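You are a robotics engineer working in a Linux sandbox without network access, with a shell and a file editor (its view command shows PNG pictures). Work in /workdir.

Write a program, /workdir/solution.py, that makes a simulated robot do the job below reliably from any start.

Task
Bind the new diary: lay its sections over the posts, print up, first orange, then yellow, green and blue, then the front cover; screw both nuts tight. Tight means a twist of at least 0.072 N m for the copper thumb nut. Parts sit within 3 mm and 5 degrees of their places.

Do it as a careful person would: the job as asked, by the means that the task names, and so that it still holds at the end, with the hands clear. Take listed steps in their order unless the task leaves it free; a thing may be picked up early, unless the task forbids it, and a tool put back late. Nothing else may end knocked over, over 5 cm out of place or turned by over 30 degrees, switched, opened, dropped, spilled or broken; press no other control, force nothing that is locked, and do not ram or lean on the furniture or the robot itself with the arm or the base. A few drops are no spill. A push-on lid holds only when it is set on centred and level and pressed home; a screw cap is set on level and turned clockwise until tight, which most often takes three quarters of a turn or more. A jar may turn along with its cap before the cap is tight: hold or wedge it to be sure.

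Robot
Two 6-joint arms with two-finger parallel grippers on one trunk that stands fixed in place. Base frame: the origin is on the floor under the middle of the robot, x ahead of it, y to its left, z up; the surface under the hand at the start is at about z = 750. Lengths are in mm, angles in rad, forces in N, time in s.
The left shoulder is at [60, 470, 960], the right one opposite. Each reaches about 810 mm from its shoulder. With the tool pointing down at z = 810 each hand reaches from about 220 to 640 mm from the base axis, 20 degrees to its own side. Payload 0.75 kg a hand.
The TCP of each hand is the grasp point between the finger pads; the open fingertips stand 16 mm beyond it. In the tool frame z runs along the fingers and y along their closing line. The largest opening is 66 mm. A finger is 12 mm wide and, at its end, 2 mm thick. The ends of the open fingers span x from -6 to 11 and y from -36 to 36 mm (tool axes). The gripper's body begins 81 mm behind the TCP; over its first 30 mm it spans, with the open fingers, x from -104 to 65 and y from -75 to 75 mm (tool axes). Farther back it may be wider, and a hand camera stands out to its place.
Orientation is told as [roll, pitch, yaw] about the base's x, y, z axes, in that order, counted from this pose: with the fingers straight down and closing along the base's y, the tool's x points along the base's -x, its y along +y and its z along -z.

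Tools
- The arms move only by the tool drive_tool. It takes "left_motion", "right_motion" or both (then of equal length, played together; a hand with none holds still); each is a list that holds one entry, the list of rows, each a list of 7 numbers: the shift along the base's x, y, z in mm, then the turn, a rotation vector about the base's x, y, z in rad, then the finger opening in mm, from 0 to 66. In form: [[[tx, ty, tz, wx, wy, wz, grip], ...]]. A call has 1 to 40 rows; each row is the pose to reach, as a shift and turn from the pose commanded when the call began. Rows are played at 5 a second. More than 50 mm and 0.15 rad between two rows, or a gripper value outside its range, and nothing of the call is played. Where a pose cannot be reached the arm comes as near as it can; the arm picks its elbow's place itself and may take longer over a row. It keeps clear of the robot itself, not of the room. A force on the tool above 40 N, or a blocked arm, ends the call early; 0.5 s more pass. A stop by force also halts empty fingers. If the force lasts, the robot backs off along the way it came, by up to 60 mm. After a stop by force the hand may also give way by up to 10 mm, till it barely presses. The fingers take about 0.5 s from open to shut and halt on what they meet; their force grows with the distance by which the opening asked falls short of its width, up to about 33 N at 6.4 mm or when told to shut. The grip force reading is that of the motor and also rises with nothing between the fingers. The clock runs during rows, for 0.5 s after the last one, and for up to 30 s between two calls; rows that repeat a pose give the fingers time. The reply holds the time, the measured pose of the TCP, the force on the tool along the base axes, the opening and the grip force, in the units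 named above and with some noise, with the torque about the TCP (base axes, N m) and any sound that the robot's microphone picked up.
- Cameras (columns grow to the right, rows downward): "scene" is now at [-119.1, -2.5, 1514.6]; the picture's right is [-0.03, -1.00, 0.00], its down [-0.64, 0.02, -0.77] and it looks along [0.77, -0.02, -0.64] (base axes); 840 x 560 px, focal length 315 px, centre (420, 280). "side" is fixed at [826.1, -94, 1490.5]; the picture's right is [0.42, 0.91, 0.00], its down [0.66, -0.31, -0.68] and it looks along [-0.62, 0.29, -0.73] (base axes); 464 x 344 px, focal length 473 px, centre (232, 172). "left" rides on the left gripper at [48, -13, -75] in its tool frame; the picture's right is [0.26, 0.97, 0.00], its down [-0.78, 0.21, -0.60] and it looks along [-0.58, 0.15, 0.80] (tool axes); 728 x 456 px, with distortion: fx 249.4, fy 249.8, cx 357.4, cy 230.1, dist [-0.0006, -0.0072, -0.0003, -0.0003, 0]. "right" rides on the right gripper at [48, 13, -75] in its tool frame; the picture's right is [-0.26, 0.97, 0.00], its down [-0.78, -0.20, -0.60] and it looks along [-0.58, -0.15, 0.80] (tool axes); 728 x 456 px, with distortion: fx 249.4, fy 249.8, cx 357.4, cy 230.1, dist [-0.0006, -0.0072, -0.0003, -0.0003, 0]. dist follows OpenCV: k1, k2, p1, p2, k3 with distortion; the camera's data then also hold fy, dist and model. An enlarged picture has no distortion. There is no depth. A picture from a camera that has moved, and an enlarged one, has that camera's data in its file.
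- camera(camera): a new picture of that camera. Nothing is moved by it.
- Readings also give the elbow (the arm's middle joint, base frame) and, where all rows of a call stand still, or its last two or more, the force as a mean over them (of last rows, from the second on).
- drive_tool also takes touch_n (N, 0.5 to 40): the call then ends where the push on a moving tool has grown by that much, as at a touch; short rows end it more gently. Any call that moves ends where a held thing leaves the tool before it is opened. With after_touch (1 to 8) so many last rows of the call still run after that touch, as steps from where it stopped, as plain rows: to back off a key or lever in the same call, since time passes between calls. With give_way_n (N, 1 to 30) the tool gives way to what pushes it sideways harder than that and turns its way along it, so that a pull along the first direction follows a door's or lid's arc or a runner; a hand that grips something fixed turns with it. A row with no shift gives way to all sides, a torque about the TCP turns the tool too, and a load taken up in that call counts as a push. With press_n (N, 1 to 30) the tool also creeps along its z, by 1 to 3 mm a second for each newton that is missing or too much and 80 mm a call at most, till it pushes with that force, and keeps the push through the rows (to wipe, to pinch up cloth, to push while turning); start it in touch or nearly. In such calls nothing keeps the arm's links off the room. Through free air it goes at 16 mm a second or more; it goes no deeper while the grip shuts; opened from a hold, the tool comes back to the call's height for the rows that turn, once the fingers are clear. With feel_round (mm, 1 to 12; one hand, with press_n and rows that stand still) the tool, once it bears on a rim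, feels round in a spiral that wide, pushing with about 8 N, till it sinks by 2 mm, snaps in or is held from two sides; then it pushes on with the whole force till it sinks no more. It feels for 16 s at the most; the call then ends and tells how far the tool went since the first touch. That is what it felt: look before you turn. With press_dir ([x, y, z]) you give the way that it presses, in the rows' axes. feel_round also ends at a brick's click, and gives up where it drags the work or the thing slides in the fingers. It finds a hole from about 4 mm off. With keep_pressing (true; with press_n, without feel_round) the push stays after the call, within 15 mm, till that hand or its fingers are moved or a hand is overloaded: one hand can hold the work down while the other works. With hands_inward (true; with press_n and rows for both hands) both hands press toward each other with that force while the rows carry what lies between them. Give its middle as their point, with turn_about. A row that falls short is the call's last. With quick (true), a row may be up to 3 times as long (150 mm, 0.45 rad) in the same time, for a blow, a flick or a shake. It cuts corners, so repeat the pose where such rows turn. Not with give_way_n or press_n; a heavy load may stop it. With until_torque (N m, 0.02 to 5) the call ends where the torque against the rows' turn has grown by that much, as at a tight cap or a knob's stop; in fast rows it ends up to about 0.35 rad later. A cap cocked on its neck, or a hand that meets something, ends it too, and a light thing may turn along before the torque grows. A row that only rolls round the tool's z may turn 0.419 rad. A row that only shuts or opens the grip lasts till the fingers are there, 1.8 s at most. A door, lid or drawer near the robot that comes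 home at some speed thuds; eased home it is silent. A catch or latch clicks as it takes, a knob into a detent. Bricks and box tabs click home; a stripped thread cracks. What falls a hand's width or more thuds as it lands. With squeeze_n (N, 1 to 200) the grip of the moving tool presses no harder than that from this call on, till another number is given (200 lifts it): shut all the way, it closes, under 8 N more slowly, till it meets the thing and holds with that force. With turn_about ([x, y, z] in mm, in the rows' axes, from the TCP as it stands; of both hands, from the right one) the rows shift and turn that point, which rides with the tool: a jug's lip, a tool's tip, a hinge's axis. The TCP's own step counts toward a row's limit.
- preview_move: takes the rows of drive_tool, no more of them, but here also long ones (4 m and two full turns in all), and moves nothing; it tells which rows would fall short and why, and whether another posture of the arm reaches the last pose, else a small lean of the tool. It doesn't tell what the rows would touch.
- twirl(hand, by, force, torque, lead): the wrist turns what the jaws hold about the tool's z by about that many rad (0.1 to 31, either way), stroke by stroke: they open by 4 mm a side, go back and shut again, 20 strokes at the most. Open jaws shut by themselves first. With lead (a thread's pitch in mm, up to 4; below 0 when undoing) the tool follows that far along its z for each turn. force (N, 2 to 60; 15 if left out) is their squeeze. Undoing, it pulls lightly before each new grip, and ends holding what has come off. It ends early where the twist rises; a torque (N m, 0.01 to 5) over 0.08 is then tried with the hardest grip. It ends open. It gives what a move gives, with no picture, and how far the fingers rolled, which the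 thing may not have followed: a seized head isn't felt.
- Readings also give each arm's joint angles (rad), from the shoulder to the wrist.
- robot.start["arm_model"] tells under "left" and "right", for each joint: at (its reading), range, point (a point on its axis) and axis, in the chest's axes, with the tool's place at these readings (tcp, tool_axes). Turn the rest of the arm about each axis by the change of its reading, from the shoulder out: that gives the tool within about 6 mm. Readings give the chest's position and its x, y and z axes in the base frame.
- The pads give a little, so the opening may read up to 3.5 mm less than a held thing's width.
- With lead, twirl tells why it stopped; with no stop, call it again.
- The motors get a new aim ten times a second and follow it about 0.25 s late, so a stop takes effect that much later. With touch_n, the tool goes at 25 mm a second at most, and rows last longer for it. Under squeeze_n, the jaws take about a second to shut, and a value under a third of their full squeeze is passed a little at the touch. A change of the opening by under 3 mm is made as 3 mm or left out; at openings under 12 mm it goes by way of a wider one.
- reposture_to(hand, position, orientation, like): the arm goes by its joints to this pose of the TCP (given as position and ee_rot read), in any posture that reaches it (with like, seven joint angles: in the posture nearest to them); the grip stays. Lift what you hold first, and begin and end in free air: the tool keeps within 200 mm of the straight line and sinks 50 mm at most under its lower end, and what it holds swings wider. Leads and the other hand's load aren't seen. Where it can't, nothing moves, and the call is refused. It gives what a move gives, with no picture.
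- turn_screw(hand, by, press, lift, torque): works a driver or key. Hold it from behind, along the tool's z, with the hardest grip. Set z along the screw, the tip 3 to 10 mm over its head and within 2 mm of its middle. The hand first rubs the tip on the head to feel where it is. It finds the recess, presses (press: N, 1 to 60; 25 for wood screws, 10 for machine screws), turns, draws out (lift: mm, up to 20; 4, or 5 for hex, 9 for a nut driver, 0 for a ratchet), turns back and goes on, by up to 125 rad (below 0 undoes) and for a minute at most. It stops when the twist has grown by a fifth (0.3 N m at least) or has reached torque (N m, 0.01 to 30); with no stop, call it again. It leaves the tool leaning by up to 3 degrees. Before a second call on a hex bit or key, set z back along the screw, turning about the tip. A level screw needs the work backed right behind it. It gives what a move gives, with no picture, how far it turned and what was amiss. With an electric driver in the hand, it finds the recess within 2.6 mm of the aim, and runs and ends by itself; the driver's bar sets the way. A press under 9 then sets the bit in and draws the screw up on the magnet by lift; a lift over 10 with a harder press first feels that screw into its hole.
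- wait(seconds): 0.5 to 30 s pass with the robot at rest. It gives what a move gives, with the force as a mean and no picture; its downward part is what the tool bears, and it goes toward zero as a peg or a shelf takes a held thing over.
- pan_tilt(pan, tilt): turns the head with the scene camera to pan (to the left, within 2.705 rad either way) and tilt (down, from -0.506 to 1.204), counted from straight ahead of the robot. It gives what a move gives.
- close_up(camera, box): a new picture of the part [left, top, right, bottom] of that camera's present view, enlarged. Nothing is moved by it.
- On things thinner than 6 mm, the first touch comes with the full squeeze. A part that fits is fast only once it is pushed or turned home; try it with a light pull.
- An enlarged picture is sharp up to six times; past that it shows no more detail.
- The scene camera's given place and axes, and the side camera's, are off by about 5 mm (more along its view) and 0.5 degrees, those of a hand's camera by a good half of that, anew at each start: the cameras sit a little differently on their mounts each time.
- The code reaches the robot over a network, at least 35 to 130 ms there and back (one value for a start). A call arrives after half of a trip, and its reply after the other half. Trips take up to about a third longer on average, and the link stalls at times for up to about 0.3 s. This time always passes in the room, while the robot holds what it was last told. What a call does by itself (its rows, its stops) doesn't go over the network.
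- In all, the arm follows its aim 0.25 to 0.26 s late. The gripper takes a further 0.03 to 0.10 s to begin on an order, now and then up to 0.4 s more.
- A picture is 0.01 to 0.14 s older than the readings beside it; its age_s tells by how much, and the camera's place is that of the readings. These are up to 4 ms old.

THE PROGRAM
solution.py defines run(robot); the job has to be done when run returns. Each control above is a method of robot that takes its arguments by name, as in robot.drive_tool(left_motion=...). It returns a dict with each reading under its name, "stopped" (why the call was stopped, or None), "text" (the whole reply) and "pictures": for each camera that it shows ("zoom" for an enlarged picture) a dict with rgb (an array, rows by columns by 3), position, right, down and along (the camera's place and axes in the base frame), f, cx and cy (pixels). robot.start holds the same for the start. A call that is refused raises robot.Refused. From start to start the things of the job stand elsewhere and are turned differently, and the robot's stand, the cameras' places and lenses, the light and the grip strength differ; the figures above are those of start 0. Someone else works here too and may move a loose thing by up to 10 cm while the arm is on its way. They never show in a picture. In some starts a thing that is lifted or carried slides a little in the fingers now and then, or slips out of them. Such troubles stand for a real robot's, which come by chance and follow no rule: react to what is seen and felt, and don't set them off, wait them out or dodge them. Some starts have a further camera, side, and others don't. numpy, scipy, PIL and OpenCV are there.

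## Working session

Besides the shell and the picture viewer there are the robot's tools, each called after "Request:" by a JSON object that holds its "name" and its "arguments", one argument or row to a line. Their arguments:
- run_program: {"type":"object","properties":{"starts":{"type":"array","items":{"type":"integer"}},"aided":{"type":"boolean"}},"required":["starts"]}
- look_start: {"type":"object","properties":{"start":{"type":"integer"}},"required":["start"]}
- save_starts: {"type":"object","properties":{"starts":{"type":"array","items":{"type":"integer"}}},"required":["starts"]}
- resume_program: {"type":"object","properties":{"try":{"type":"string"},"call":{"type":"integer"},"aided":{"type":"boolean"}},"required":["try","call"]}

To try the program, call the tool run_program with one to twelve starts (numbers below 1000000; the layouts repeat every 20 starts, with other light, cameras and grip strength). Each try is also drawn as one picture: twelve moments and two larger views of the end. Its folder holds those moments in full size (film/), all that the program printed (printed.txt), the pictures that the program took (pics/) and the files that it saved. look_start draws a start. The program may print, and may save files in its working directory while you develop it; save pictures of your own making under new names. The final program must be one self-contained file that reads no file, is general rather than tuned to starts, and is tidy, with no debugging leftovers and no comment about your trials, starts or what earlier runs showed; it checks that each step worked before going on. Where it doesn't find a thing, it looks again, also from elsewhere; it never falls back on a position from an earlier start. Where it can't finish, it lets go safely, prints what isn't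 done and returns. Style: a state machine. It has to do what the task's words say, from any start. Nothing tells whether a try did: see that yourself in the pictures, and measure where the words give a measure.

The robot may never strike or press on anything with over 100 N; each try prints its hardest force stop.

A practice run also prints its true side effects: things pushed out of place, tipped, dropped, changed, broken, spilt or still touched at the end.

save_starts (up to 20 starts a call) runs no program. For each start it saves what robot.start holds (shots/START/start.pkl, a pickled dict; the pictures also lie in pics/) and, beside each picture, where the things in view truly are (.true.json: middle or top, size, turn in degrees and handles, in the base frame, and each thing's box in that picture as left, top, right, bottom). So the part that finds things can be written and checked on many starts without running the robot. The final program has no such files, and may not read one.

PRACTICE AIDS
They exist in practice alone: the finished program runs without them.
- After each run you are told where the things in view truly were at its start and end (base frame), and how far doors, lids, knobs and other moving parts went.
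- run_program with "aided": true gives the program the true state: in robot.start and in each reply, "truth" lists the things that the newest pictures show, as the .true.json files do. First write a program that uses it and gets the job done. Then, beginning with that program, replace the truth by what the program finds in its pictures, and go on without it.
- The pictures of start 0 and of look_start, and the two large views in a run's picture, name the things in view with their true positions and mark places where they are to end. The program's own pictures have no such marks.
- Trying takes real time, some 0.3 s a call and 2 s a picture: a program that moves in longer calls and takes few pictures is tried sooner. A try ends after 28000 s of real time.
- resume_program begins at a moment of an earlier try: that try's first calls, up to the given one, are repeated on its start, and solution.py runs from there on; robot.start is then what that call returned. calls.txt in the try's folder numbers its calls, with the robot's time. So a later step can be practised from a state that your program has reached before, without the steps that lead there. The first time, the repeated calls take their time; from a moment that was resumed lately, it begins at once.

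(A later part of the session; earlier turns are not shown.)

```bash
cd /workdir && cat src/f_job.py
```

```text
# ---------------------------------------------------------------- grasps

def direction(degrees):
    return np.array([np.cos(np.radians(degrees)), np.sin(np.radians(degrees)), 0])


# Tool poses in a part's frame: the left hand takes a corner, the right hand the fore edge.
LEFT_GRASP = frame(-Z, direction(140), [63, -41, 0])
RIGHT_GRASP = frame(Z, direction(68), [-20, -44, 0])
HAND_OVER_POSE = Pose(np.c_[Y, -Z, -X], [320, -30, 962])
CRADLE_GRASP, CRADLE_WALL = frame(X, Y - Z, [-74.5, -67, -20]), 28.0

# Rough joint angles that select the arm's posture.
LEFT_AT_SORTER = np.array([1.5, 0.2, 0, 1.8, -0.9, 1.2, 1.8])
LEFT_AT_HAND_OVER = np.array([0.8, 0.2, 0, 1.8, 0.9, 0.7, -1.3])
RIGHT_AT_HAND_OVER = np.array([0.9, 0.2, 0, 1.5, 0.3, 1.2, -0.7])
RIGHT_AT_CRADLE = np.array([0.6, 0.4, 0, 2.0, 2.4, 1.2, -1.4])

NUT_OPENING = 34.0
RELAY_SPOTS = [*((x, y, -CRADLE_HEIGHT) for x in range(-80, 101, 15) for y in range(100, 180, 15)),
               *((x, -160, -CRADLE_HEIGHT) for x in (10, 35, 60))]
ALL_YAWS = range(0, 360, 10)
TILTS = range(-48, 41, 4)    # degrees that the hand can lean with its finger tips on the desk
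HAND_POINTS = np.vstack([a + share * (b - a) for solid in hand_solids(NUT_OPENING)
                         for a, b in solid.corners[solid.edges[:, 2:]] for share in np.linspace(0, 1, 9)])


def nut_grasp(tilt):
    """Tool pose in a nut's frame, leaning by so many degrees, with the finger tips level with the underside."""
    axes = rot(Y * np.radians(tilt)) @ TOOL_DOWN
    tool = Pose(axes, 7 * Z - (2.5 if tilt else 0.0) * axes[:, 0])
    return tool.advanced(-tool([[-5, 0, 16], [10, 0, 16]])[:, 2].min() / axes[2, 2])


def clearance(points, obstacles):
    """A lower bound on the distance of the points from the obstacles."""
    return min((pose.inv()(points) @ solid.planes[:, :3].T + solid.planes[:, 3]).max(1).min()
               for solids, pose in obstacles for solid in solids)


def roomiest_grasp(arm, place, tilt, obstacles, yaws=ALL_YAWS):
    """The tool pose round a nut at the place that leaves the hand most room, or None."""
    tools = [flat_pose(place, yaw) @ nut_grasp(tilt) for yaw in yaws]
    rated = [(min(clearance(tool(HAND_POINTS), obstacles), 25), tool)
             for tool in tools if not arm.overreach(tool, 3).any()]
    rated.sort(key=lambda entry: (-entry[0], entry[1].R[0] @ [1, 0, -3]))
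    return first(tool for room, tool in rated if room > 3 and unstrained(arm.upright(tool)))


def ways_to_pass(axis):
    """Yaws and lean for taking up a nut with this axis, and the lean for setting it down; the best come first.

    A change of lean gives a tumbled nut a quarter turn towards upright.
    """
    least_first = sorted(TILTS, key=abs)
    if axis[2] > 0.5:
        return [(ALL_YAWS, tilt, tilt) for tilt in least_first]
    if axis[2] < -0.5:
        return [(ALL_YAWS, tilt, TILTS[0] if tilt > 26 else tilt) for tilt in (*TILTS[:-5:-1], *least_first)]
    yaw = np.degrees(np.arctan2(axis[1], axis[0]))
    crosswise = [yaw + quarter + slack for quarter in range(0, 360, 90) for slack in (0, -15, 15)]
    return [([yaw], tilt, TILTS[0]) for tilt in TILTS[-3::-1]] + [(crosswise, tilt, tilt) for tilt in least_first]


def unstrained(q):
    return q is not None and abs(q[6]) < 2.8


# ---------------------------------------------------------------- the job

TIGHT = 0.072           # N m
TWIST_DOUBT = 0.04      # N m by which a twist measured at the motor may be off
STROKE = 0.75 * np.pi   # the wrist rolls from -STROKE to STROKE, so each grip lies across the one before
SEAT = POSTS[0, 2] - 1.7
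MOST_STEPS, MOST_SETBACKS = 150, 12


class State(Enum):
    SURVEY = auto()
    CALIBRATE = auto()
    CHOOSE = auto()
    FETCH = auto()
    HAND_OVER = auto()
    THREAD = auto()
    LOWER = auto()
    CHECK_PART = auto()
    SLIDE_CRADLE = auto()
    FIND_NUT = auto()
    PICK_NUT = auto()
    PASS_NUT = auto()
    SET_NUT = auto()
    RUN_DOWN = auto()
    RETURN_TO_NUT = auto()
    TIGHTEN = auto()
    RECOVER = auto()
    FINISH = auto()


class Binder:
    """The state machine; each state is a method of the same name that returns the next state."""

    def __init__(self, robot):
        self.rig = Rig(robot)
        self.left, self.right = self.rig.arms
        self.cradle = self.sorter = None     # poses on the desk
        self.calibrated = False
        self.held = None                     # pose of the carried thing in the tool's frame
        self.laid = []                       # poses of the parts on the posts, in the cradle's frame
        self.loose_nuts, self.relay = [], None
        self.post = None                     # number of the post that is being worked on
        self.screwed, self.twists = {}, {}   # by post: height of the nut's underside, twist that it has borne
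        self.seats = {}                      # by post: height of the hand when the nut was seated
        self.idle_twists = []                # what the wrist's motor gives when it turns freely
        self.slide, self.slid = np.zeros(3), np.zeros(3)
        self.failed = []

    def run(self, state=State.SURVEY):
        for _ in range(MOST_STEPS):
            if state is State.FINISH or len(self.failed) > MOST_SETBACKS:
                break
            try:
                state = getattr(self, state.name.lower())()
            except Trouble as trouble:
                print(f"{state.name}: {trouble}")
                self.failed.append(state)
                state = State.RECOVER
        self.finish()

    # ---- what is known

    @property
    def part(self):
        return PARTS[len(self.laid)]

    @property
    def table(self):
        return self.cradle.p[2] - CRADLE_HEIGHT if self.cradle else TABLE

    @property
    def stack_top(self):
        return sum(part.thickness for part in PARTS[:len(self.laid)])

    def on_post(self, post, height):
        return self.cradle([*POSTS[post, :2], height])

    def arm_bodies(self):
        return self.left.bodies() + self.right.bodies()

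    def stack(self):
        return ([(part.solids, self.cradle @ pose) for part, pose in zip(PARTS, self.laid)]
                + [(NUT, Pose(None, self.on_post(post, height))) for post, height in self.screwed.items()])

    def surroundings(self):
        return [(CRADLE, self.cradle), (SORTER, self.sorter), *self.stack(), *self.arm_bodies()]

    def place_of(self, nut):
        """The point of the desk under a nut's middle."""
        return np.r_[nut(Z * NUT_HEIGHT / 2)[:2], self.table]

    def put_cradle(self, pose):
        self.cradle = flat_pose([*pose.p[:2], self.table + CRADLE_HEIGHT], np.degrees(rotvec(pose.R)[2]))

    # ---- looking

    def park(self, *arms):
        for arm in arms:
            rest = arm.upright(Pose(TOOL_DOWN, [270, 440 * np.sign(arm.kin.shoulder[1]), 1030]))
            if np.abs(rest - arm.wish).max() > 0.1:
                arm.rise()
                arm.swing(rest)

    def desk_view(self):
        return self.rig.look(np.array([DESK.min(0), DESK.max(0), DESK.min(0) * [1, -1, 1]]) + Z * TABLE, margin=40)

    def overlook(self, arm, target, distance, margin):
        """A view of the target from a hand, as steep as the arm can manage; None if it is out of reach."""
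        bearing = np.degrees(np.arctan2(*(target - arm.kin.shoulder)[1::-1]))
        q = first(camera_posture(arm, target, bearing, 90 - slant, distance + farther)
                  for slant in range(0, 50, 5) for farther in (0, 40, 80))
        if q is None or not arm.grip:
            return None
        arm.grip = 66
        arm.swing(q)
        return self.rig.look(target, arm, margin)

    def desk_views(self):
        """The desk as the head sees it, and then, for as long as more is asked for, as the hands see it."""
        self.park(self.right, self.left)
        yield self.desk_view()
        for arm, other, side in ((self.left, self.right, 1), (self.right, self.left, -1)):
            for x, y in ((300, 60), (480, 60), (500, 250), (300, 250)):
                self.park(other)
                view = self.overlook(arm, np.array([x, side * y, self.table]), 330, 150)
                if view:
                    yield view

    def find_cradle(self):
        for view in self.desk_views():
            around = self.arm_bodies()
            fit = max((Fit([view], CRADLE, guess, on_desk(8, 4),
                           around + [(part.solids, guess @ pose) for part, pose in zip(PARTS, self.laid)])
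                       for guess in [self.cradle, *cradle_guesses(view, self.table)] if guess),
                      key=lambda fit: fit.quality)
            if fit.quality > 0.55:
                self.put_cradle(fit.pose)
                return
        raise Trouble("the cradle was not found")

    def watch_posts(self):
        """Bring the left camera to where it sees the spine from the side."""
        spine = self.cradle(POSTS.mean(0))
        self.left.grip = 66
        self.left.swing(first(camera_posture(self.left, spine, -80, elevation, distance)
                              for elevation in (38, 30) for distance in range(220, 600, 20)))

    def sight_cradle(self, views, part_pose):
        """Note where the cradle stands now, and put the views in line with it."""
        around = self.arm_bodies() + self.stack() + [(self.part.solids, part_pose)]
        self.put_cradle(locate("the cradle", views, CRADLE, self.cradle, on_desk(1, 0.6), around, 0.5))
        for view in views:
            fit = Fit([view], CRADLE, self.cradle, spread(0.7, 0.15), around)
            view.pose = self.cradle @ fit.pose.inv() @ view.pose

    def sight_part(self, guess):
        """The present part's pose, measured against the cradle from the head and from the left hand."""
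        rig, part = self.rig, self.part
        points = np.vstack([guess(part.corners), self.cradle(corners_of(CRADLE))])
        views = [rig.look(points, None, 8), rig.look(points, self.left, 8)]
        self.sight_cradle(views, guess)
        around = self.arm_bodies() + self.stack() + [(CRADLE, self.cradle)]
        return locate(part.name, views, part.solids, guess, spread(2, 2), around)

    def sight_holes(self):
        """Measure how the right hand holds the part; returns its holes' places from the tops of the posts."""
        seen = self.sight_part(self.right.pose @ self.held)
        self.held = self.right.pose.inv() @ seen
        return (self.cradle.inv() @ seen)(self.part.holes) - POSTS

    def sight_nut(self, arm, nut, doubt):
        """How far a nut lies from the pose at which it is expected."""
        view = self.rig.look(nut(5 * Z), arm, 15 + 4 * doubt)
        fit = Fit([view], NUT, nut, spread([doubt, doubt, 0.1], 0), arm.bodies(), spacing=3)
        if fit.quality < 0.22 or fit.support < 8 or np.linalg.norm(fit.pose.p - nut.p) > 9:
            raise Trouble("the nut is not where it was expected")
        return fit.pose.p - nut.p

    def inspect_nut(self, place):
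        """The pose of the nut nearest to the place, from a close look by the nearer hand; None if there is none."""
        arm, other = sorted(self.rig.arms, key=lambda arm: np.linalg.norm(place - arm.kin.shoulder))
        self.park(other)
        view = self.overlook(arm, place, 240, 50)
        blobs = nut_sized_blobs(view, self.table) if view else ()
        return first(tumbled_nut(view, blob, self.surroundings())
                     for blob in sorted(blobs, key=lambda blob: np.linalg.norm(blob - place)))

    # ---- getting ready

    def survey(self):
        self.park(self.right, self.left)
        self.rig.prepare_cameras()
        self.find_cradle()
        return State.CALIBRATE

    def calibrate(self):
        """Each hand looks at the cradle from many sides, which shows how far its joints read wrong."""
        rig, cradle = self.rig, self.cradle
        sightings = [Sighting(rig, None, cradle)]
        for arm in rig.arms:
            reach = cradle.p - arm.kin.shoulder
            bearing, side = np.degrees(np.arctan2(reach[1], reach[0])), np.sign(reach[1])
            for turn, elevation, roll in ((0, 75, -100), (-40, 50, -40), (35, 45, 0), (0, 85, 0),
                                          (0, 40, 20), (-35, 65, 70), (30, 60, 110), (0, 75, 150)):
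                q = first(camera_posture(arm, cradle.p, bearing + side * turn, elevation - 0.12 * farther,
                                         230 + farther, side * roll) for farther in range(0, 290, 20))
                if q is not None:
                    arm.swing(q)
                    sightings.append(Sighting(rig, arm, cradle))
            self.park(arm)
        sightings = [sighting for sighting in sightings if sighting.quality > 0.65]
        while all(sum(s.arm is arm for s in sightings) >= count for arm, count in zip((None, *rig.arms), (1, 4, 4))):
            self.cradle, misfits = adjust(rig, cradle, sightings)
            if misfits.max() < 4.5:
                self.calibrated = True
                return State.CHOOSE
            del sightings[misfits.argmax()]
        raise Trouble("the cameras do not agree on the cradle")

    def choose(self):
        """The next piece of work."""
        if len(self.laid) < len(PARTS):
            return State.FETCH
        self.post = first(post for post in (*self.screwed, 1, 0) if post not in self.twists)
        if self.post is None:
            self.slide = -self.slid
            return State.SLIDE_CRADLE if np.linalg.norm(self.slid) > 12 else State.FINISH
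        tool = Pose(None, self.cradle(POSTS[self.post])) @ nut_grasp(0)
        if self.right.overreach(tool, 14).any():
            self.slide = -self.right.overreach(tool, 30)
            return State.SLIDE_CRADLE
        return State.RETURN_TO_NUT if self.post in self.screwed else State.FIND_NUT

    # ---- laying the parts

    def find_sorter(self):
        """Returns the slot of each part that is still to be laid."""
        for view in self.desk_views():
            arms = self.arm_bodies()
            fit, slots = max(((Fit([view], filled_sorter(slots), guess, on_desk(8, 4), arms), slots)
                              for guess, slots in sorter_guesses(view, self.table, PARTS[len(self.laid):])),
                             key=lambda entry: entry[0].quality)
            if fit.quality > 0.5:
                self.sorter = fit.pose
                return slots
        raise Trouble("the sorter with the remaining parts was not found")

    def fetch(self):
        """The left hand draws the part out of the sorter."""
        rig, left, part = self.rig, self.left, self.part
        slots = self.find_sorter()
        self.park(self.right, left)
        solids, arms = filled_sorter(slots), self.arm_bodies()
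        view = rig.look(self.sorter(corners_of(solids)))
        self.sorter = locate("the sorter", [view], solids, self.sorter, on_desk(3, 2), arms)
        around = [(filled_sorter({other: y for other, y in slots.items() if other is not part}), self.sorter)]
        standing = locate(part.name, [view], part.solids, self.sorter @ part.in_slot(slots[part]),
< truncated lines 328-387 >
...rt.holes.mean(0)), 1.0, (1, 1, 0.4))
            self.sight_holes()
            right.move(self.tool_for_holes_at(top + 3), speed=3)
            right.sink(self.cradle(POSTS.mean(0) + aside - 5 * Z), self.held(part.holes.mean(0)), 0.5)
            if self.sight_holes()[:, 2].max() < -1.8:
                return State.LOWER
            right.relax()
            right.move(right.goal.shifted(10 * Z), speed=3)
        raise Trouble(f"{part.name} does not go over the posts")

    def lower(self):
        """Slide the part down the posts; the light cover would not drop the last bit, so it is taken right down."""
        right = self.right
        right.relax()
        right.move(self.tool_for_holes_at(self.stack_top + 3, 0.14), speed=1.5)
        if self.part is PARTS[-1]:
            right.sink(self.cradle([0, POSTS[0, 1], self.stack_top - 2]), self.held(self.part.holes.mean(0)))
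            right.relax()
        right.release(self.part.thickness + 6)
        right.move(right.goal.shifted(self.cradle.R @ [-5, -42, 5]), speed=5)
        right.rise()
        return State.CHECK_PART

    def check_part(self):
        part = self.part
        place = Pose(None, [0, POSTS[0, 1] - part.holes[0, 1], self.stack_top + part.half[2]])
        seen = self.sight_part(self.cradle @ place)
        seen = self.cradle.inv() @ seen
        error = place.step_to(seen)
        if np.linalg.norm(error[:2]) > 3 or abs(error[2]) > 3 or np.linalg.norm(error[3:]) > np.radians(5):
            raise Trouble(f"{part.name} does not lie in its place")
        self.laid.append(seen)
        return State.CHOOSE

    # ---- the nuts

    def slide_cradle(self):
        """Draw the cradle nearer when a post is beyond the arm's length, and push it back afterwards."""
        right = self.right
        self.find_cradle()
        before, tool = self.cradle.p, self.cradle @ CRADLE_GRASP
        right.grip = 50
        right.swing(right.upright(tool.advanced(-40).shifted(130 * Z)))
        right.move(tool.advanced(-40), speed=10)
        right.settle(tool.advanced(-40).p, tolerance=2.0)
        right.move(tool, speed=6)
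        right.grasp(CRADLE_WALL, "the cradle")
        right.move(right.goal.shifted(self.slide), speed=3)
        right.release(50)
        right.move(right.goal.advanced(-40), speed=6)
        self.find_cradle()
        self.slid += self.cradle.p - before
        if np.linalg.norm(self.cradle.p - before - self.slide) > 12:
            raise Trouble("the cradle did not slide as planned")
        return State.CHOOSE

    def obstacles(self):
        book = [box((-89, 89), (-65, 67), (-CRADLE_HEIGHT, 0), "brown"),
                box((-77, 77), (-56, 56), (0, STACK_HEIGHT), "navy")]
        trunk = box((-200, 190), (-600, 600), (0, 833), "black")
        nuts = [*self.loose_nuts[1:], *(Pose(None, place) for place in self.cradle(POSTS - 6 * Z))]
        return [(book, self.cradle), ([Solid(corners_of(SORTER), "wood")], self.sorter), ([trunk], Pose()),
                *((NUT, nut) for nut in nuts)]

    def find_nut(self):
        """Nuts stand upright, but after a setback one may have tumbled, and then it needs a close look."""
        for view in self.desk_views():
            fits = [Fit([view], NUT, resting_nut(place), spread([2, 2, 0.2], 0), self.surroundings(), spacing=2.5)
                    for place in nut_sized_blobs(view, self.table)]
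            fits.sort(key=lambda fit: (-min(fit.quality, 0.7), np.linalg.norm(fit.pose.p - self.right.kin.shoulder)))
            self.loose_nuts = [fit.pose for fit in fits if fit.quality > (0.2 if self.failed else 0.45)]
            while self.loose_nuts:
                if self.failed:
                    self.loose_nuts[0] = self.inspect_nut(self.loose_nuts[0].p)
                if self.loose_nuts[0]:
                    return State.PICK_NUT
                del self.loose_nuts[0]
        raise Trouble("no loose nut was found")

    def plan_pick(self):
        """The arm, its grasp, and where it sets the nut down again unless the right hand can take it upright."""
        nut, obstacles = self.loose_nuts[0], self.obstacles()
        place, axis = self.place_of(nut), nut.R[:, 2]
        tool = axis[2] > 0.5 and roomiest_grasp(self.right, place, 0, obstacles)
        if tool:
            return self.right, tool, None
        spots = [spot for spot in self.cradle(RELAY_SPOTS) if clearance([spot + 5 * Z], obstacles) > 32
                 and not self.right.overreach(Pose(TOOL_DOWN, spot), 12).any()
                 and roomiest_grasp(self.right, spot, 0, obstacles)]

        @cache
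        def relay(arm, tilt):
            return first(roomiest_grasp(arm, spot, tilt, obstacles)
                         for spot in sorted(spots, key=lambda spot: np.linalg.norm(spot - arm.kin.shoulder)))

        for yaws, tilt, last_tilt in ways_to_pass(axis):
            for arm in (self.right, self.left):
                tool = roomiest_grasp(arm, place, tilt, obstacles, yaws)
                if tool and relay(arm, last_tilt):
                    return arm, tool, relay(arm, last_tilt)
        raise Trouble("no hand can get at the nut")

    def descend(self, arm, tool, height, seed=None):
        """Come down from free air to the given height above a tool pose."""
        above = arm.raised(tool, FREE_AIR + 25 - tool.p[2])
        arm.swing(arm.upright(above) if seed is None else arm.solve(above, seed))
        arm.move(arm.raised(tool, (above.p[2] - tool.p[2] + height) / 2), arm.raised(tool, height), speed=10)

    def touch_down(self, arm, tool):
        """Feel for the desk with the finger tips."""
        if abs(arm.sink(tool.p - 8 * Z, tolerance=0.9) - tool.p[2]) > 6:
            raise Trouble(f"the {arm.side} hand does not come down on the desk")

    def pick_nut(self):
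        arm, tool, self.relay = self.plan_pick()
        self.park(self.left if arm is self.right else self.right)
        arm.grip = NUT_OPENING
        self.descend(arm, tool, 26)
        shift = self.sight_nut(arm, self.loose_nuts[0], 4)
        nut, tool = self.loose_nuts[0].shifted(shift), tool.shifted(shift)
        arm.move(tool.shifted(19 * Z), tool.shifted(6 * Z), speed=5)
        self.touch_down(arm, tool)
        self.held = arm.pose.inv() @ nut
        self.held = self.held.shifted(-Y * self.held(Z * NUT_HEIGHT / 2))
        arm.grasp(NUT_HEIGHT if abs(self.held.R[1, 2]) > 0.7 else NUT_WIDTH, "the nut")
        arm.berth = arm.wish
        arm.rise()
        arm.confirm()
        return State.PASS_NUT if self.relay else State.SET_NUT

    def pass_nut(self):
        """Set the nut down beside the cradle, where the right hand can take it from straight above."""
        arm = self.left if self.left.laden else self.right
        axis = (self.relay @ self.held).R[:, 2]
        lowest = (self.relay @ self.held)(corners_of(NUT))[:, 2].min()
        tool = self.relay.shifted(Z * max(self.table - lowest, 0))
        self.descend(arm, tool, 7)
        self.touch_down(arm, tool)
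        place, sure = self.place_of(arm.pose @ self.held), arm.holds and axis[2] > 0.99 and not self.failed
        arm.release(NUT_OPENING)
        arm.rise()
        self.loose_nuts[0] = resting_nut(place) if sure else self.inspect_nut(place)
        return State.PICK_NUT if self.loose_nuts[0] else State.FIND_NUT

    def stroke_start(self, height):
        """Joints that hold a nut on the present post with the wrist wound back."""
        q = self.right.upright(Pose(None, self.on_post(self.post, height)) @ nut_grasp(0))
        if q is None:
            raise Trouble("the right arm does not reach the post")
        return np.r_[q[:6], -STROKE]

    def set_nut(self):
        """Press the nut lightly onto the post; it is seated when it sinks deeper than it does beside its hole."""
        right, top = self.right, POSTS[0, 2]
        q = self.stroke_start(top)
        self.descend(right, right.true_pose(q), 32, q)
        tip, carried = self.on_post(self.post, top), right.pose @ self.held
        views, hand = [self.rig.look([tip, carried.p], right)], right.bodies()
        tip = locate("the post", views, POST_TIP, Pose(None, tip), spread([2, 2, 0.1], 0), hand, 0.3, 2).p
        self.put_cradle(self.cradle.shifted(tip - self.on_post(self.post, top)))
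        carried = Fit(views, NUT, carried, spread([1.5, 0.2, 0.2], 0.2, axes=right.pose.R), hand, 2).pose
        self.held = right.pose.inv() @ carried
        underside, heights = self.held.p, []
        for aside in (4 * Y, 0 * X, 0 * X, 1.3 * X, -1.3 * X, -1.3 * Y, 1.3 * Y, 2.6 * X, -2.6 * X):
            target = tip + right.pose.R @ aside
            right.move(right.goal.shifted(target + 4 * Z - right.goal(underside)), speed=4)
            right.settle(target + 3 * Z, underside, 1.5)
            heights.append(right.sink(target - 6 * Z, underside, 0.5 if heights else 1.0))
            right.confirm()
            if heights[-1] < max(heights) - 0.9:
                self.screwed[self.post], self.seats[self.post], right.berth = SEAT, right.pose.p[2], None
                return State.RUN_DOWN
            right.relax()
            right.move(right.goal.shifted(4 * Z), speed=3)
        raise Trouble("the nut does not go onto the post")

    def grip_point(self):
        """Where the hand takes the screwed nut: as the nut sinks, the finger tips stay behind, clear of the cover."""
        sunk = SEAT - self.screwed[self.post]
        return np.r_[self.on_post(self.post, 0)[:2], self.seats[self.post] + 0.5 - 0.5 * sunk]

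    def grip_screwed_nut(self):
        right, nut = self.right, Pose(None, self.on_post(self.post, self.screwed[self.post]))
        self.put_cradle(self.cradle.shifted(self.sight_nut(right, nut, 2.5)))
        target = self.grip_point()
        if right.pose.p[2] > target[2] + 8:
            right.move(Pose(right.goal.R, target + 16 * Z), Pose(right.goal.R, target + 3 * Z), speed=5)
        right.settle(target, tolerance=0.9, weights=(1, 1, 0.7))
        right.grasp(NUT_WIDTH, "the nut")
        right.relax(7.0)    # the least pull would lift the book out of the cradle

    def wind_back(self):
        """Let go of the screwed nut and turn the open hand back for the next stroke."""
        right = self.right
        right.release(NUT_OPENING)
        right.settle(self.grip_point() + 0.5 * Z, tolerance=1.5, weights=(0.5, 0.5, 1))
        right.relax()
        right.roll(-STROKE, 0.4)

    def return_to_nut(self):
        q = self.stroke_start(STACK_HEIGHT)
        self.right.grip = NUT_OPENING
        self.descend(self.right, self.right.true_pose(q), 28, q)
        return State.TIGHTEN

    def run_down(self):
        """Turn the nut stroke by stroke until it resists; that may slacken the other nut, which is tried again."""
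        right, post = self.right, self.post
        self.twists.clear()
        for _ in range(14):
            before = right.joints[6]
            ran_free = right.roll(STROKE, 0.14, until_torque=TIGHT)
            turns = (right.joints[6] - before) / (2 * np.pi)
            self.screwed[post] = max(self.screwed[post] - PITCH * turns, STACK_HEIGHT)
            if ran_free:
                self.idle_twists.append(right.read("torque")[2])
            self.wind_back()
            if not ran_free:
                return State.TIGHTEN
            self.grip_screwed_nut()
        raise Trouble("the nut does not run down its post")

    def tighten(self):
        """Turn the nut on in small steps until its twist, less that of the idle wrist, is surely enough."""
        right = self.right
        self.idle_twists.append(right.twist_after(0.25))
        idle = max(self.idle_twists[-1], np.median(self.idle_twists))
        self.grip_screwed_nut()
        for turn in (0.16, *[0.08] * 6):
            twist = right.twist_after(turn) - idle
            if twist > TIGHT + TWIST_DOUBT:
                self.twists[self.post] = twist
                right.release(NUT_OPENING)
                right.rise()
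                return State.CHOOSE
        self.wind_back()
        self.grip_screwed_nut()
        return State.RUN_DOWN

    # ---- setbacks and the end

    def withdraw(self, arm):
        """Open the hand a little, draw it off whatever it is near and lift it."""
        arm.release(arm.grip or min(66.0, max(arm.gap + 10, 14.0)))
        if arm.goal.R[2, 2] > -0.9:
            with suppress(Trouble):
                arm.move(arm.goal.advanced(-40), speed=5)
        arm.rise()

    def recover(self):
        """Get the hands into free air and go on from what they hold."""
        left, right = self.left, self.right
        laying = len(self.laid) < len(PARTS)
        carrier = first(arm for arm in self.rig.arms if arm.berth is not None and arm.laden)
        for arm in (right, left):
            if arm is not carrier:
                self.withdraw(arm)
                self.park(arm)
        if not self.calibrated:
            return State.SURVEY
        if carrier is left:
            left.rise()
            return State.HAND_OVER if laying else State.PASS_NUT
        self.find_cradle()
        if carrier is right and laying:
            return State.THREAD
        if carrier is right:
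            if not self.relay and (not right.holds or self.failed.count(State.SET_NUT) % 2 == 0):
                self.relay = right.true_pose(right.berth)
            return State.PASS_NUT if self.relay else State.SET_NUT
        looked_twice = self.failed[-2:] == [State.CHECK_PART] * 2
        if self.failed[-1] in (State.THREAD, State.LOWER, State.CHECK_PART) and not looked_twice:
            self.watch_posts()
            return State.CHECK_PART
        return State.CHOOSE

    def finish(self):
        """Set down whatever is still held, clear the hands and say how the job stands."""
        for arm in (self.right, self.left):
            if arm.berth is not None:
                with suppress(Trouble):
                    arm.rise()
                    arm.swing(arm.solve(arm.raised(arm.true_pose(arm.berth), 130), arm.berth))
                    arm.move(arm.true_pose(arm.berth).shifted(2 * Z), speed=5)
            with suppress(Trouble):
                if arm.lowest(arm.wish) < FREE_AIR - 10 or not arm.grip:
                    self.withdraw(arm)
                self.park(arm)
        if np.linalg.norm(self.slid) > 25:
            self.slide = -self.slid
            with suppress(Trouble):
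                self.slide_cradle()
        undone = [f"{part.name} is not on the posts" for part in PARTS[len(self.laid):]]
        undone += [f"the {name} nut is not {'tight' if post in self.screwed else 'on its post'}"
                   for post, name in enumerate(("near", "far")) if post not in self.twists]
        if undone:
            print("Not done: " + "; ".join(undone) + ".")
        else:
            print("The diary is bound; the nuts bear {:.2f} and {:.2f} N m.".format(*self.twists.values()))


def run(robot):
    Binder(robot).run()
```

```bash
cd /workdir && sed -n 326,390p src/f_job.py; cat src/b_arm.py
```

```text
        around = [(filled_sorter({other: y for other, y in slots.items() if other is not part}), self.sorter)]
        standing = locate(part.name, [view], part.solids, self.sorter @ part.in_slot(slots[part]),
                          spread([3, 1, 1], [3, 0.3, 1], Z * part.half[1]), around + arms)
        ready = (standing @ LEFT_GRASP).advanced(-45)
        left.grip = 26
        left.swing(left.solve(ready.shifted(Z * 50), LEFT_AT_SORTER))
        left.move(ready, speed=10)
        view = rig.look(standing([[74, -52, 0], [74, 10, 0], [0, -52, 0]]), left)
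        standing = locate(part.name, [view], part.solids, standing, sideways(standing), around + self.arm_bodies(), 0.3)
        self.take_part(left, standing, LEFT_GRASP)
        left.berth = left.wish
        left.rise()
        left.confirm()
        return State.HAND_OVER

    def take_part(self, arm, pose, grasp):
        tool = pose @ grasp
        arm.move(tool.advanced(-36), speed=8)
        arm.settle(tool.advanced(-36).p, tolerance=2.5)
        arm.move(tool, speed=8)
        arm.settle(tool.p, tolerance=1.0)
        arm.grasp(self.part.thickness, self.part.name)
        self.held = arm.pose.inv() @ pose
        arm.cargo = self.held(self.part.corners)

    def hand_over(self):
        """The right hand takes the part by its fore edge, so that it can lay it down print up."""
        rig, left, right, part = self.rig, self.left, self.right, self.part
        left.swing(left.solve(HAND_OVER_POSE @ self.held.inv(), LEFT_AT_HAND_OVER))
        offered = left.pose @ self.held
        view = rig.look(offered(part.corners))
        offered = locate(part.name, [view], part.solids, offered, in_fingers(offered), self.arm_bodies())
        ready = (offered @ RIGHT_GRASP).advanced(-45)
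        right.grip = 26
        right.swing(right.solve(ready.shifted(-70 * Y), RIGHT_AT_HAND_OVER))
        right.move(ready)
        view = rig.look(offered([[-74, -52, 0], [30, -52, 0], [-20, 50, 0]]), right)
        offered = locate(part.name, [view], part.solids, offered, sideways(offered), self.arm_bodies(), 0.3)
        self.take_part(right, offered, RIGHT_GRASP)
        right.berth = right.solve(self.tool_for_holes_at(POSTS[0, 2]), RIGHT_AT_CRADLE)
        left.release(26)
        left.move(left.goal.advanced(-50), left.goal.advanced(-50).shifted(120 * Y))
        right.confirm()
        return State.THREAD

    def tool_for_holes_at(self, height, lean=0.1):
        """The holes stand on the posts' lines, with the fore edge raised so that the hand clears stack and desk."""
        turn = rot(-X * max(lean, (30 - height) / 171))
        holes = Pose(turn, [0, POSTS[0, 1], height]) @ Pose(None, -self.part.holes.mean(0))
        return self.cradle @ holes @ self.held.inv()

    def thread(self):
        """Bring the holes over the tops of the posts; if they bear on them, lift and try a little aside."""
        right, part, top = self.right, self.part, POSTS[0, 2]
        right.swing(right.solve(self.tool_for_holes_at(top + 110), RIGHT_AT_CRADLE))
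        self.watch_posts()
        self.sight_cradle([self.rig.look(self.cradle(corners_of(CRADLE)), self.left)], right.pose @ self.held)
        right.move(self.tool_for_holes_at(top + 14), speed=10)
        for aside in (0 * X, 0 * X, X, -X, Y, -Y):
            self.sight_holes()
            right.move(self.tool_for_holes_at(top + 4), speed=3)
            right.settle(self.cradle(POSTS.mean(0) + 4 * Z), self.held(part.holes.mean(0)), 1.0, (1, 1, 0.4))
            self.sight_holes()
            right.move(self.tool_for_holes_at(top + 3), speed=3)
            right.sink(self.cradle(POSTS.mean(0) + aside - 5 * Z), self.held(part.holes.mean(0)), 0.5)


class Trouble(Exception):
    """A step did not work out."""


class Arm:
    """One arm, driven to true poses: calibration, sag and joint friction are allowed for."""

    SAG = np.array([0, 3.1, 0, 2.8, 13, 7, 0]) * 1e-3          # rad per N m
    STICTION = np.array([4.2, 2.8, 0, 6.2, 1, 1, 3.5]) * 1e-3  # rad that a command leads a moving joint
    LOAD_STICTION = np.array([0, 1.5, 0, 0.1, 4, 3, 0]) * 1e-3  # and rad more for each N m
    MOST_EXTRA = np.array([12, 20, 0, 25, 40, 40, 40]) * 1e-3  # rad of further lead; this bounds a push to some newtons
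    BIG = [0, 1, 3]

    def __init__(self, rig, side):
        self.rig, self.side = rig, side
        start = rig.robot.start
        chest = Pose(np.array(start["chest axes"]).T, start["chest position"])
        self.kin = Kinematics(start["arm_model"][side], chest)
        self.base, self.offsets, self.flex = Pose(), np.zeros(7), np.zeros(7)
        self.given_mount = self.mount = None
        self.grip, self.width, self.thing = 66.0, 0.0, None
        self.cargo, self.berth = np.zeros((0, 3)), None    # corners of what is held, joints that set it down
        self.aim, self.wish, self.in_step = self.read_pose, self.joints, False
        self.push, self.extra = np.zeros(7), np.zeros(7)

    def read(self, name):
        return np.array(self.rig.reading[f"{self.side}_{name}"], float)

    @property
    def gap(self):
        return float(self.read("finger_gap"))

    @property
    def read_pose(self):
        turn = Rotation.from_euler("xyz", self.read("ee_rot")).as_matrix()
        return Pose(turn @ TOOL_DOWN, self.read("position"))

    def joints_at(self, read_pose):
        coarse = self.read("joint angles")
        fine = self.kin.inverse(read_pose, coarse, -0.1)
        return coarse if fine is None else fine

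    @property
    def joints(self):
        return self.joints_at(self.read_pose)

    def true_pose(self, q, load=None):
        load = self.kin.load(q) if load is None else load
        return self.base @ self.kin.forward(q + self.offsets + self.flex * load)

    @property
    def pose(self):
        return self.true_pose(self.joints)

    @property
    def goal(self):
        return self.true_pose(self.wish)

    def solve(self, goal, seed=None, margin=0.06):
        """Joint readings at which the tool truly stands at the goal, or None."""
        seed = self.wish if seed is None else seed
        q = self.kin.inverse(self.base.inv() @ goal, seed + self.offsets, margin)
        return None if q is None else q - self.offsets - self.flex * self.kin.load(q)

    def require(self, goal, seed=None):
        q = self.solve(goal, seed, -0.15)
        if q is None or np.abs(np.clip(q, self.kin.low, self.kin.high) - q).max() > 0.01:
            raise Trouble(f"the {self.side} arm does not reach")
        return q

    def overreach(self, pose, spare=0.0):
        """The level shift by which a tool pose lies beyond the arm's length; zero if it is within."""
        span = pose.advanced(-self.kin.hand_length).p - self.base(self.kin.shoulder)
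        level = span * [1, 1, 0]
        longest = np.sqrt(max((LONGEST_STRETCH - spare) ** 2 - span[2] ** 2, 0))
        return unit(level) * max(np.linalg.norm(level) - longest, 0)

    def upright(self, goal):
        """Joints for a goal with the wrist bent downwards and the arm not fully stretched, or None."""
        if self.overreach(goal, -4).any():
            return None
        for roll in (0, -2, 2):
            q = self.solve(goal, np.array([0.8, 0.2, 0, 1.6, 0, 1.3, roll]))
            if q is not None and q[5] > 0.15:
                return q
        return None

    def raised(self, pose, height):
        """The pose lifted, and drawn towards the shoulder as far as the arm's length demands."""
        pose = pose.shifted(Z * height)
        return pose.shifted(-self.overreach(pose, -2))

    def command(self, q):
        """The pose to ask for so that the joints arrive at q."""
        self.push = np.clip(self.push + (q - self.wish) / 0.002, -1, 1)
        self.wish, load = q, self.kin.load(q)
        lead = (self.STICTION + self.LOAD_STICTION * np.abs(load)) * self.push - self.SAG * load + self.extra
        return self.kin.forward(np.clip(q + lead, self.kin.low, self.kin.high))

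    def follow(self, path, **options):
        """Drive through the joint positions, one to a row; returns False if a rising twist ended the move."""
        for first in range(0, len(path), 40):
            poses = [self.command(q) for q in path[first:first + 40]]
            shares = (1.0,) if len(path) > 1 else (0.3, 0.6, 0.85, 1.0)    # a sudden step would shake the arm
            rows = [[*map(float, share * self.aim.step_to(pose)), float(self.grip)]
                    for pose in poses for share in shares]
            try:
                reply = self.rig.call("drive_tool", **{f"{self.side}_motion": [rows]}, **options)
            except Trouble:
                self.lose_step()
                raise
            self.aim = poses[-1]
            if reply["stopped"]:
                self.lose_step()
                if "torque grew" in reply["stopped"]:
                    return False
                raise Trouble(f"the {self.side} arm was stopped: {reply['stopped']}")
            if "out of reach" in reply["text"]:
                self.lose_step()
        return True

    def lose_step(self):
        """After a move that ended by itself the commanded pose can only be estimated."""
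        self.wish, self.push, self.extra, self.in_step = self.joints, np.zeros(7), np.zeros(7), False
        self.aim = self.command(self.wish)

    def regain_step(self):
        """In free air, an absolute command makes the commanded pose known again."""
        if not self.in_step:
            self.aim = self.command(self.wish)
            self.rig.call("reposture_to", hand=self.side, position=self.aim.p.tolist(), like=self.wish.tolist(),
                          orientation=Rotation.from_matrix(self.aim.R @ TOOL_DOWN).as_euler("xyz").tolist())
            self.in_step = True

    def move(self, *goals, speed=15.0):
        """Straight lines through the goals; the speed is in mm a row."""
        path = [self.wish]
        for start, goal in zip([self.goal, *goals], goals):
            step = start.step_to(goal)
            count = int(max(np.linalg.norm(step[:3]), 200 * np.linalg.norm(step[3:])) / speed) + 1
            for i in range(count):
                path.append(self.require(start.stepped(step * (i + 1) / count), path[-1]))
        self.follow(path[1:])

    def lowest(self, q):
        return self.true_pose(q)(np.vstack([HAND_HULL, self.cargo]))[:, 2].min()

    def rise(self):
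        """Straight up into free air, slowly at first."""
        start, lack = self.goal, FREE_AIR + 5 - self.lowest(self.wish)
        if lack > 10:
            self.extra[self.BIG] = 0
            self.move(self.raised(start, min(lack, 40)), speed=5)
        if lack > 50:
            self.move(self.raised(start, 20 + lack / 2), self.raised(start, lack))

    def swing(self, end):
        """A free move in joint space, raised at the shoulder so that hand and cargo stay in free air."""
        if end is None:
            raise Trouble(f"the {self.side} arm does not reach")
        self.regain_step()
        self.extra[:] = 0
        path = self.wish + np.linspace(0, 1, 41)[:, None] * (end - self.wish)
        lowest = np.array([self.lowest(q) for q in path])
        lack = np.maximum(np.linspace(*np.minimum(lowest[[0, -1]], FREE_AIR), 41) - lowest, 0)
        bump = np.sin(np.linspace(0, np.pi, 41))
        radius = np.array([np.linalg.norm((self.kin.forward(q).p - self.kin.shoulder)[:2]) for q in path])
        path[:, 1] -= bump * np.max(lack[1:-1] / bump[1:-1] / np.maximum(radius[1:-1], 200))
        poses = [self.kin.forward(q) for q in path]
        steps = np.array([a.step_to(b) for a, b in zip(poses, poses[1:])])
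        effort = np.max([np.linalg.norm(steps[:, :3], axis=1) / 24, np.linalg.norm(steps[:, 3:], axis=1) / 0.08,
                         np.abs(np.diff(path, axis=0)).max(1) / 0.1], axis=0)
        effort = np.r_[0, np.cumsum(effort + 1e-6)]
        count = int(effort[-1]) + 3
        times = effort[-1] * (1 - np.cos(np.pi * np.arange(1, count + 1) / count)) / 2
        self.follow(np.stack([np.interp(times, effort, joint) for joint in path.T], axis=1))

    def take_stock(self):
        """Count on from where the joints are, leaving the command as it is."""
        q = self.joints
        self.extra, self.wish = np.clip(self.extra + self.wish - q, -self.MOST_EXTRA, self.MOST_EXTRA), q

    def nudge(self, shift, point):
        """Shift a tool point a little with the three big joints alone, which answer most evenly."""
        self.take_stock()
        tool, centres, axes = self.kin.chain(self.wish)
        change = np.zeros(7)
        change[self.BIG] = np.linalg.solve(np.cross(axes, tool(point) - centres)[self.BIG].T, shift)
        self.follow([self.wish + change])
        self.take_stock()

    def settle(self, target, point=(0, 0, 0), tolerance=0.7, weights=(1, 1, 1)):
        """Nudge until the tool point is at the target."""
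        for allowed in [tolerance] * 7 + [1.5 * tolerance] * 4 + [tolerance + 1.5] * 5:
            error = target - self.pose(point)
            if np.linalg.norm(error * weights) < allowed:
                return
            self.nudge(error * min(0.8, 3.2 / np.linalg.norm(error)), point)
        raise Trouble(f"the {self.side} hand is held back")

    def sink(self, target, point=(0, 0, 0), tolerance=0.7):
        """Lower a tool point plumb towards the target until it is there or bears on something; returns its height."""
        unanswered = 0.0
        for attempt in range(30):
            before = self.pose(point)
            error = target - before
            if error[2] > -0.5 or unanswered > 5.5:
                break
            step = 1.6 * ramp(np.linalg.norm(error[:2]) / (tolerance + 0.02 * attempt), 1.7, 1)
            self.nudge([*np.clip(0.8 * error[:2], -2, 2), -step], point)
            sunk = max(before[2] - self.pose(point)[2], -0.5)
            unanswered = max(unanswered + step - 2 * sunk, 0)
        return self.pose(point)[2]

    def relax(self, weight=0.0):
        """Stop pushing, but for so many newtons downwards; friction keeps the joints where they are."""
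        self.take_stock()
        levers = -self.kin.jacobian(self.wish)[1][2] / 1000
        self.extra[self.BIG], self.push[self.BIG] = (weight * levers * self.SAG)[self.BIG], 0
        self.follow([self.wish])

    def roll(self, angle, speed, **options):
        """Turn the last joint alone to the angle, at so many rad a row; returns False if a twist stopped it."""
        angles = np.linspace(self.wish[6], angle, int(abs(angle - self.wish[6]) / speed) + 2)[1:]
        return self.follow([np.r_[self.wish[:6], value] for value in angles], **options)

    def twist_after(self, turn):
        """The twist that the wrist gives at the end of a short, slow clockwise turn, in N m."""
        self.roll(self.wish[6] + turn, 0.06)
        twists = [self.read("torque")[2]]
        for _ in range(3):
            self.rig.call("wait", seconds=0.5)
            twists.append(self.read("torque")[2])
        return float(np.mean(twists))

    def set_grip(self, opening):
        self.grip = opening
        self.follow([self.wish] * 3)

    @property
    def laden(self):
        return self.grip == 0 and self.gap > 0.8

    @property
    def holds(self):
        """Whether the thing last grasped sits in the fingers as it should."""
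        return self.laden and self.width - 3.5 < self.gap < self.width + 3

    def confirm(self):
        if not self.holds:
            raise Trouble(f"the {self.side} hand does not hold {self.thing}")

    def grasp(self, width, thing):
        self.width, self.thing = width, thing
        self.set_grip(0)
        if not self.holds:
            self.set_grip(0)
        self.confirm()

    def release(self, opening):
        self.cargo, self.berth = np.zeros((0, 3)), None
        self.set_grip(opening)

    def bodies(self):
        """The hand and the forearm, as things that hide others."""
        joints = self.kin.chain(self.joints)[1]
        forearm = Solid((joints[[3, 5], None] + 35 * OCTAHEDRON).reshape(-1, 3), "black", False)
        return [(hand_solids(self.gap), self.pose), ([forearm], Pose())]
```

```bash
cd /workdir && ls runs | tail -12; cat tools/mv.py; cat tmp/t31.py; cat tools/s.sh
```

```text
042_start110
042_start112
042_start113
042_start118
043_start107
043_start124
043_start142
043_start153
044_start130
044_start138
044_start153
044_start169
"""mv.py RUN first last : commanded and reached joints"""
import sys; sys.path.insert(0,'/workdir/tools')
from show import *
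run=rundir(sys.argv[1]); log=getlog(run); st=start(0)
K={s:Kinematics(st['arm_model'][s],Pose(np.array(st["chest axes"]).T, st["chest position"])) for s in('left','right')}
prev={}; J=[0,1,3,4,5,6]
f=lambda v,n=6:' '.join('%*.1f'%(n,x) for x in v)
for n,side,rows,aim,q,wish,push,load,c in log['moves']:
    if int(sys.argv[2])<=n<=int(sys.argv[3]) and side in prev:
        k=K[side]; a0,q0=prev[side]
        print(n,side[0],'%2d'%rows,'dcmd',f(1e3*(aim-a0)[J[:5]]),'| dq',f(1e3*(q-q0)[J[:5]]),'| lead',f(1e3*(aim-q)[J],5),'| dP cmd',f(k.forward(aim).p-k.forward(a0).p,4),'got',f(k.forward(q).p-k.forward(q0).p,4),'q3 %.2f'%q[3])
    prev[side]=aim,q
import sys,re; sys.path.insert(0,'/workdir/tools')
from show import *
def samples(pat='04[34]_*'):
    for run in sorted(glob.glob('/workdir/runs/'+pat)):
        log=getlog(run)
        for l in open(run+'/printed.txt'):
            m=re.match(r' +\[(\d+)\] inspect',l)
            if not m: continue
            n=int(m[1]); e=[v for v in log['views'] if v[0]==n]
            if not e: continue
            v=getview(run,n); t=min(e[0][4]['nuts'],key=lambda t:np.linalg.norm(v.project(np.array(t['centre']))-v.size/2))
            yield run[-12:],n,v,t
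if __name__=='__main__':
    ims=[];lab=[]
    for r,n,v,t in samples('044_*'):
        c=v.project(np.array(t['centre'])).astype(int); ims.append(np.ascontiguousarray(v.rgb[c[1]-45:c[1]+45,c[0]-45:c[0]+45])); lab.append('%s %d t%d'%(r[-3:],n,t['tilt']))
    sheet([cv2.resize(i,None,fx=2,fy=2) for i in ims],8,180,180,labels=lab)
#!/bin/sh
# s.sh RUNPREFIX : troubles and outcome of each try
for r in /workdir/runs/$1_*; do echo "## $(basename $r)"; grep -v '^ *$' $r/printed.txt | awk '/^== /{s=$2" "$3} /^[A-Z]/{print s": "$0} /drive_tool:|reposture_to:|wait:/{ if ($0 !~ /torque grew/) print s": "$0}' | cut -c1-${W:-170}; done
```

```bash
cd /workdir && python3 tools/mv.py 044_start153 92 108; sed -n '95,110p' runs/044_start153/calls.txt | cut -c1-220; grep -n "" runs/044_start153/printed.txt | tail -50 | cut -c1-200
```

```text
92 r  1 dcmd    6.5    6.6   -2.9   -0.0    0.0 | dq    1.7    3.8   -5.8    3.7   -5.0 | lead   3.1  -2.3  -8.6  -7.4   3.7   2.1 | dP cmd -0.6  2.0 -1.6 got  1.7 -0.4 -0.9 q3 2.59
93 r  1 dcmd    7.1   -8.5   14.3    0.0   -0.0 | dq    5.9    0.2    4.6   -8.2    0.4 | lead   4.4 -11.0   1.0   0.8   3.3   3.7 | dP cmd -5.5  2.1  0.5 got -3.4  2.3 -0.8 q3 2.59
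94 r  1 dcmd   -8.4    6.6  -11.3   -0.0   -0.0 | dq    1.2    1.5   -1.7    3.7    4.5 | lead  -5.2  -5.9  -8.5  -2.9  -1.2   4.2 | dP cmd  4.6 -2.5 -0.4 got  1.0  0.8  0.4 q3 2.59
95 r  1 dcmd   -7.6    0.0   -0.0    0.0    0.0 | dq   -4.4    0.9    0.1   16.4   -1.4 | lead  -8.4  -6.8  -8.7 -19.3   0.2  14.1 | dP cmd  0.7 -2.3 -0.0 got  1.6 -2.5 -0.2 q3 2.59
96 r  1 dcmd    4.6    4.9    1.1   -0.0   -0.0 | dq   -1.5    5.0   -1.3  -18.4    1.9 | lead  -2.3  -6.9  -6.3  -0.9  -1.7   7.0 | dP cmd -1.9  1.4 -1.7 got -1.8  0.9 -1.4 q3 2.59
97 r  1 dcmd   -2.2    7.2   -7.4   -0.0   -0.0 | dq   -3.2    4.5   -3.7   -3.8    1.1 | lead  -1.3  -4.3 -10.0   2.9  -2.8   5.1 | dP cmd  2.1 -0.7 -1.2 got  0.8 -0.6 -0.8 q3 2.59
98 r  1 dcmd    2.6    6.6   -2.9   -0.0   -0.0 | dq    0.4    1.1   -1.7    5.3   -7.2 | lead   0.8   1.2 -11.3  -2.4   4.4  -0.4 | dP cmd -0.2  0.8 -1.6 got  0.5 -1.2 -0.9 q3 2.58
99 r  1 dcmd    9.0    1.6   -0.4    0.0   -0.0 | dq    0.8    0.6   -0.8    4.1   -0.7 | lead   9.1   2.2 -10.9  -6.5   5.1   2.4 | dP cmd -1.0  2.8 -0.4 got  0.5 -0.1 -0.1 q3 2.58
100 r  1 dcmd    4.2   -3.4    5.9   -0.0    0.0 | dq    0.1   -0.0    0.0   -1.0    0.1 | lead  13.2  -1.2  -5.0  -5.5   5.0   2.3 | dP cmd -2.4  1.3  0.2 got -0.1  0.1 -0.0 q3 2.58
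101 r  1 dcmd    3.9    0.5    4.0    0.0   -0.0 | dq    1.5   -0.1    3.3    8.6    3.2 | lead  15.6  -0.7  -4.2 -14.2   1.7  12.1 | dP cmd -2.3  1.2 -0.7 got -0.6  0.4  0.1 q3 2.59
102 r  1 dcmd    2.8    8.6  -10.0   -0.0    0.0 | dq   -3.1    2.5   -3.4  -17.5    3.7 | lead  21.6   5.5 -10.9   3.3  -2.0  -2.0 | dP cmd  2.5  0.9 -1.3 got -0.0  0.6 -0.1 q3 2.58
103 r  1 dcmd   -4.0    6.3   -2.4    0.0    0.0 | dq   -0.6    1.1   -0.1    2.1    1.4 | lead  18.1  10.7 -13.1   1.2  -3.4  -0.1 | dP cmd  0.3 -1.2 -1.6 got  0.2 -0.1 -0.1 q3 2.58
104 r  1 dcmd   -0.4    6.1   -2.0   -0.0    0.0 | dq   -2.3    2.2   -0.6   -0.8    3.3 | lead  20.1  14.7 -14.6   2.1  -6.6   2.5 | dP cmd -0.3 -0.1 -1.6 got  0.2 -0.2 -0.2 q3 2.58
106 l  3 dcmd   -0.0    0.0   -0.0    0.0    0.0 | dq   -4.7   -5.5    6.6    0.4    1.9 | lead   3.4  -6.1  -9.1  -3.2   1.8   4.2 | dP cmd -0.0  0.0  0.0 got -2.1  1.2 -0.8 q3 2.14
95 220.6 s drive_tool
96 222.1 s drive_tool
97 223.4 s drive_tool
98 224.9 s drive_tool
99 226.3 s drive_tool
100 227.7 s drive_tool
101 229.2 s drive_tool
102 230.6 s drive_tool
103 232.0 s drive_tool
104 233.4 s drive_tool
105 234.9 s drive_tool
106 236.1 s drive_tool
107 237.3 s drive_tool
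108 239.7 s drive_tool
109 242.1 s drive_tool
110 243.9 s drive_tool
171:   [186] sink right [0.76 0.33 7.21] calls 12 Fz 15.6
172:   [187] drive_tool: ['stops so far: 1, the hardest at 42 N'] None
173:   [188] drive_tool: ['stops so far: 1, the hardest at 42 N'] None
174:   [189] drive_tool: ['stops so far: 1, the hardest at 42 N'] None
175:   [190] drive_tool: ['stops so far: 1, the hardest at 42 N'] None
176:   fit82 tumbled_nut [191] q0.88 n62 d [-0.  -0.7  0. ] [ 0.  -0.  -4.4]
177:   [191] inspect (array([ 364., -369.,  751.]), array([ 0.,  0., -1.])) [([364.0, -365.0, 760.0], -121.0, 147), ([263.0, 81.0, 755.0], 116.0, 0)]
178:STEP 4 true tilt 147 seen [ 0.  0. -1.]
179:== [191] pick_nut t=405
180:   [191] plan right [ 363.8 -369.   766.6] [ 0.  0. -1.] None nuts [[364.0, -369.0, 751.0], [263.0, 81.0, 751.0]]
181:   [192] drive_tool: ['stops so far: 1, the hardest at 42 N'] None
182:   [193] drive_tool: ['stops so far: 1, the hardest at 42 N'] None
183:   fit95 sight_nut [194] q0.69 n32 d [-0.2  0.4  0. ] [0. 0. 0.]
184:   [194] nut at [ 363.6 -368.6  750.6] [([364.0, -365.0, 760.0], -121.0, 147), ([263.0, 81.0, 755.0], 116.0, 0)]
185:   [195] drive_tool: ['stops so far: 1, the hardest at 42 N'] None
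186:   [196] drive_tool: ['stops so far: 1, the hardest at 42 N'] None
187:   [197] drive_tool: ['stops so far: 1, the hardest at 42 N'] None
188:   [198] drive_tool: ['stops so far: 1, the hardest at 42 N'] None
189:   [199] drive_tool: ['stops so far: 1, the hardest at 42 N'] None
190:   [200] drive_tool: ['stops so far: 1, the hardest at 42 N'] None
191:   [201] drive_tool: ['stops so far: 1, the hardest at 42 N'] None
192:   [202] drive_tool: ['stops so far: 1, the hardest at 42 N'] None
193:   [203] drive_tool: ['stops so far: 1, the hardest at 42 N'] None
194:   [204] drive_tool: ['stops so far: 1, the hardest at 42 N'] None
195:   [205] drive_tool: ['stops so far: 1, the hardest at 42 N'] None
196:   [205] sink right [0.92 0.36 7.58] calls 10 Fz 16.7
197:   [206] drive_tool: ['stops so far: 1, the hardest at 42 N'] None
198:   [206] grasp right 18.8 32.6
199:   [207] drive_tool: ['stops so far: 1, the hardest at 42 N'] None
200:   [208] drive_tool: ['stops so far: 1, the hardest at 42 N'] None
201:== [208] pass_nut t=435
202:CRASH Traceback (most recent call last):
203:  File "solution.py", line 1795, in run
204:    try: _run(robot)
205:         ~~~~^^^^^^^
206:  File "solution.py", line 1822, in _run
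207:    def _run(robot): experiment(Binder(robot))
208:                     ~~~~~~~~~~^^^^^^^^^^^^^^^
209:  File "solution.py", line 1817, in experiment
210:    if job.pass_nut() is State.FIND_NUT: job.find_nut()
211:       ~~~~~~~~~~~~^^
212:  File "solution.py", line 1783, in g
213:    return f(self)
214:  File "solution.py", line 1511, in pass_nut
215:    axis = (self.relay @ self.held).R[:, 2]
216:            ~~~~~~~~~~~^~~~~~~~~~~
217:TypeError: unsupported operand type(s) for @: 'NoneType' and 'Pose'
218:
219:   memory 249 cpu 34 real 304
220:                                                                                                                                                                                                    
```

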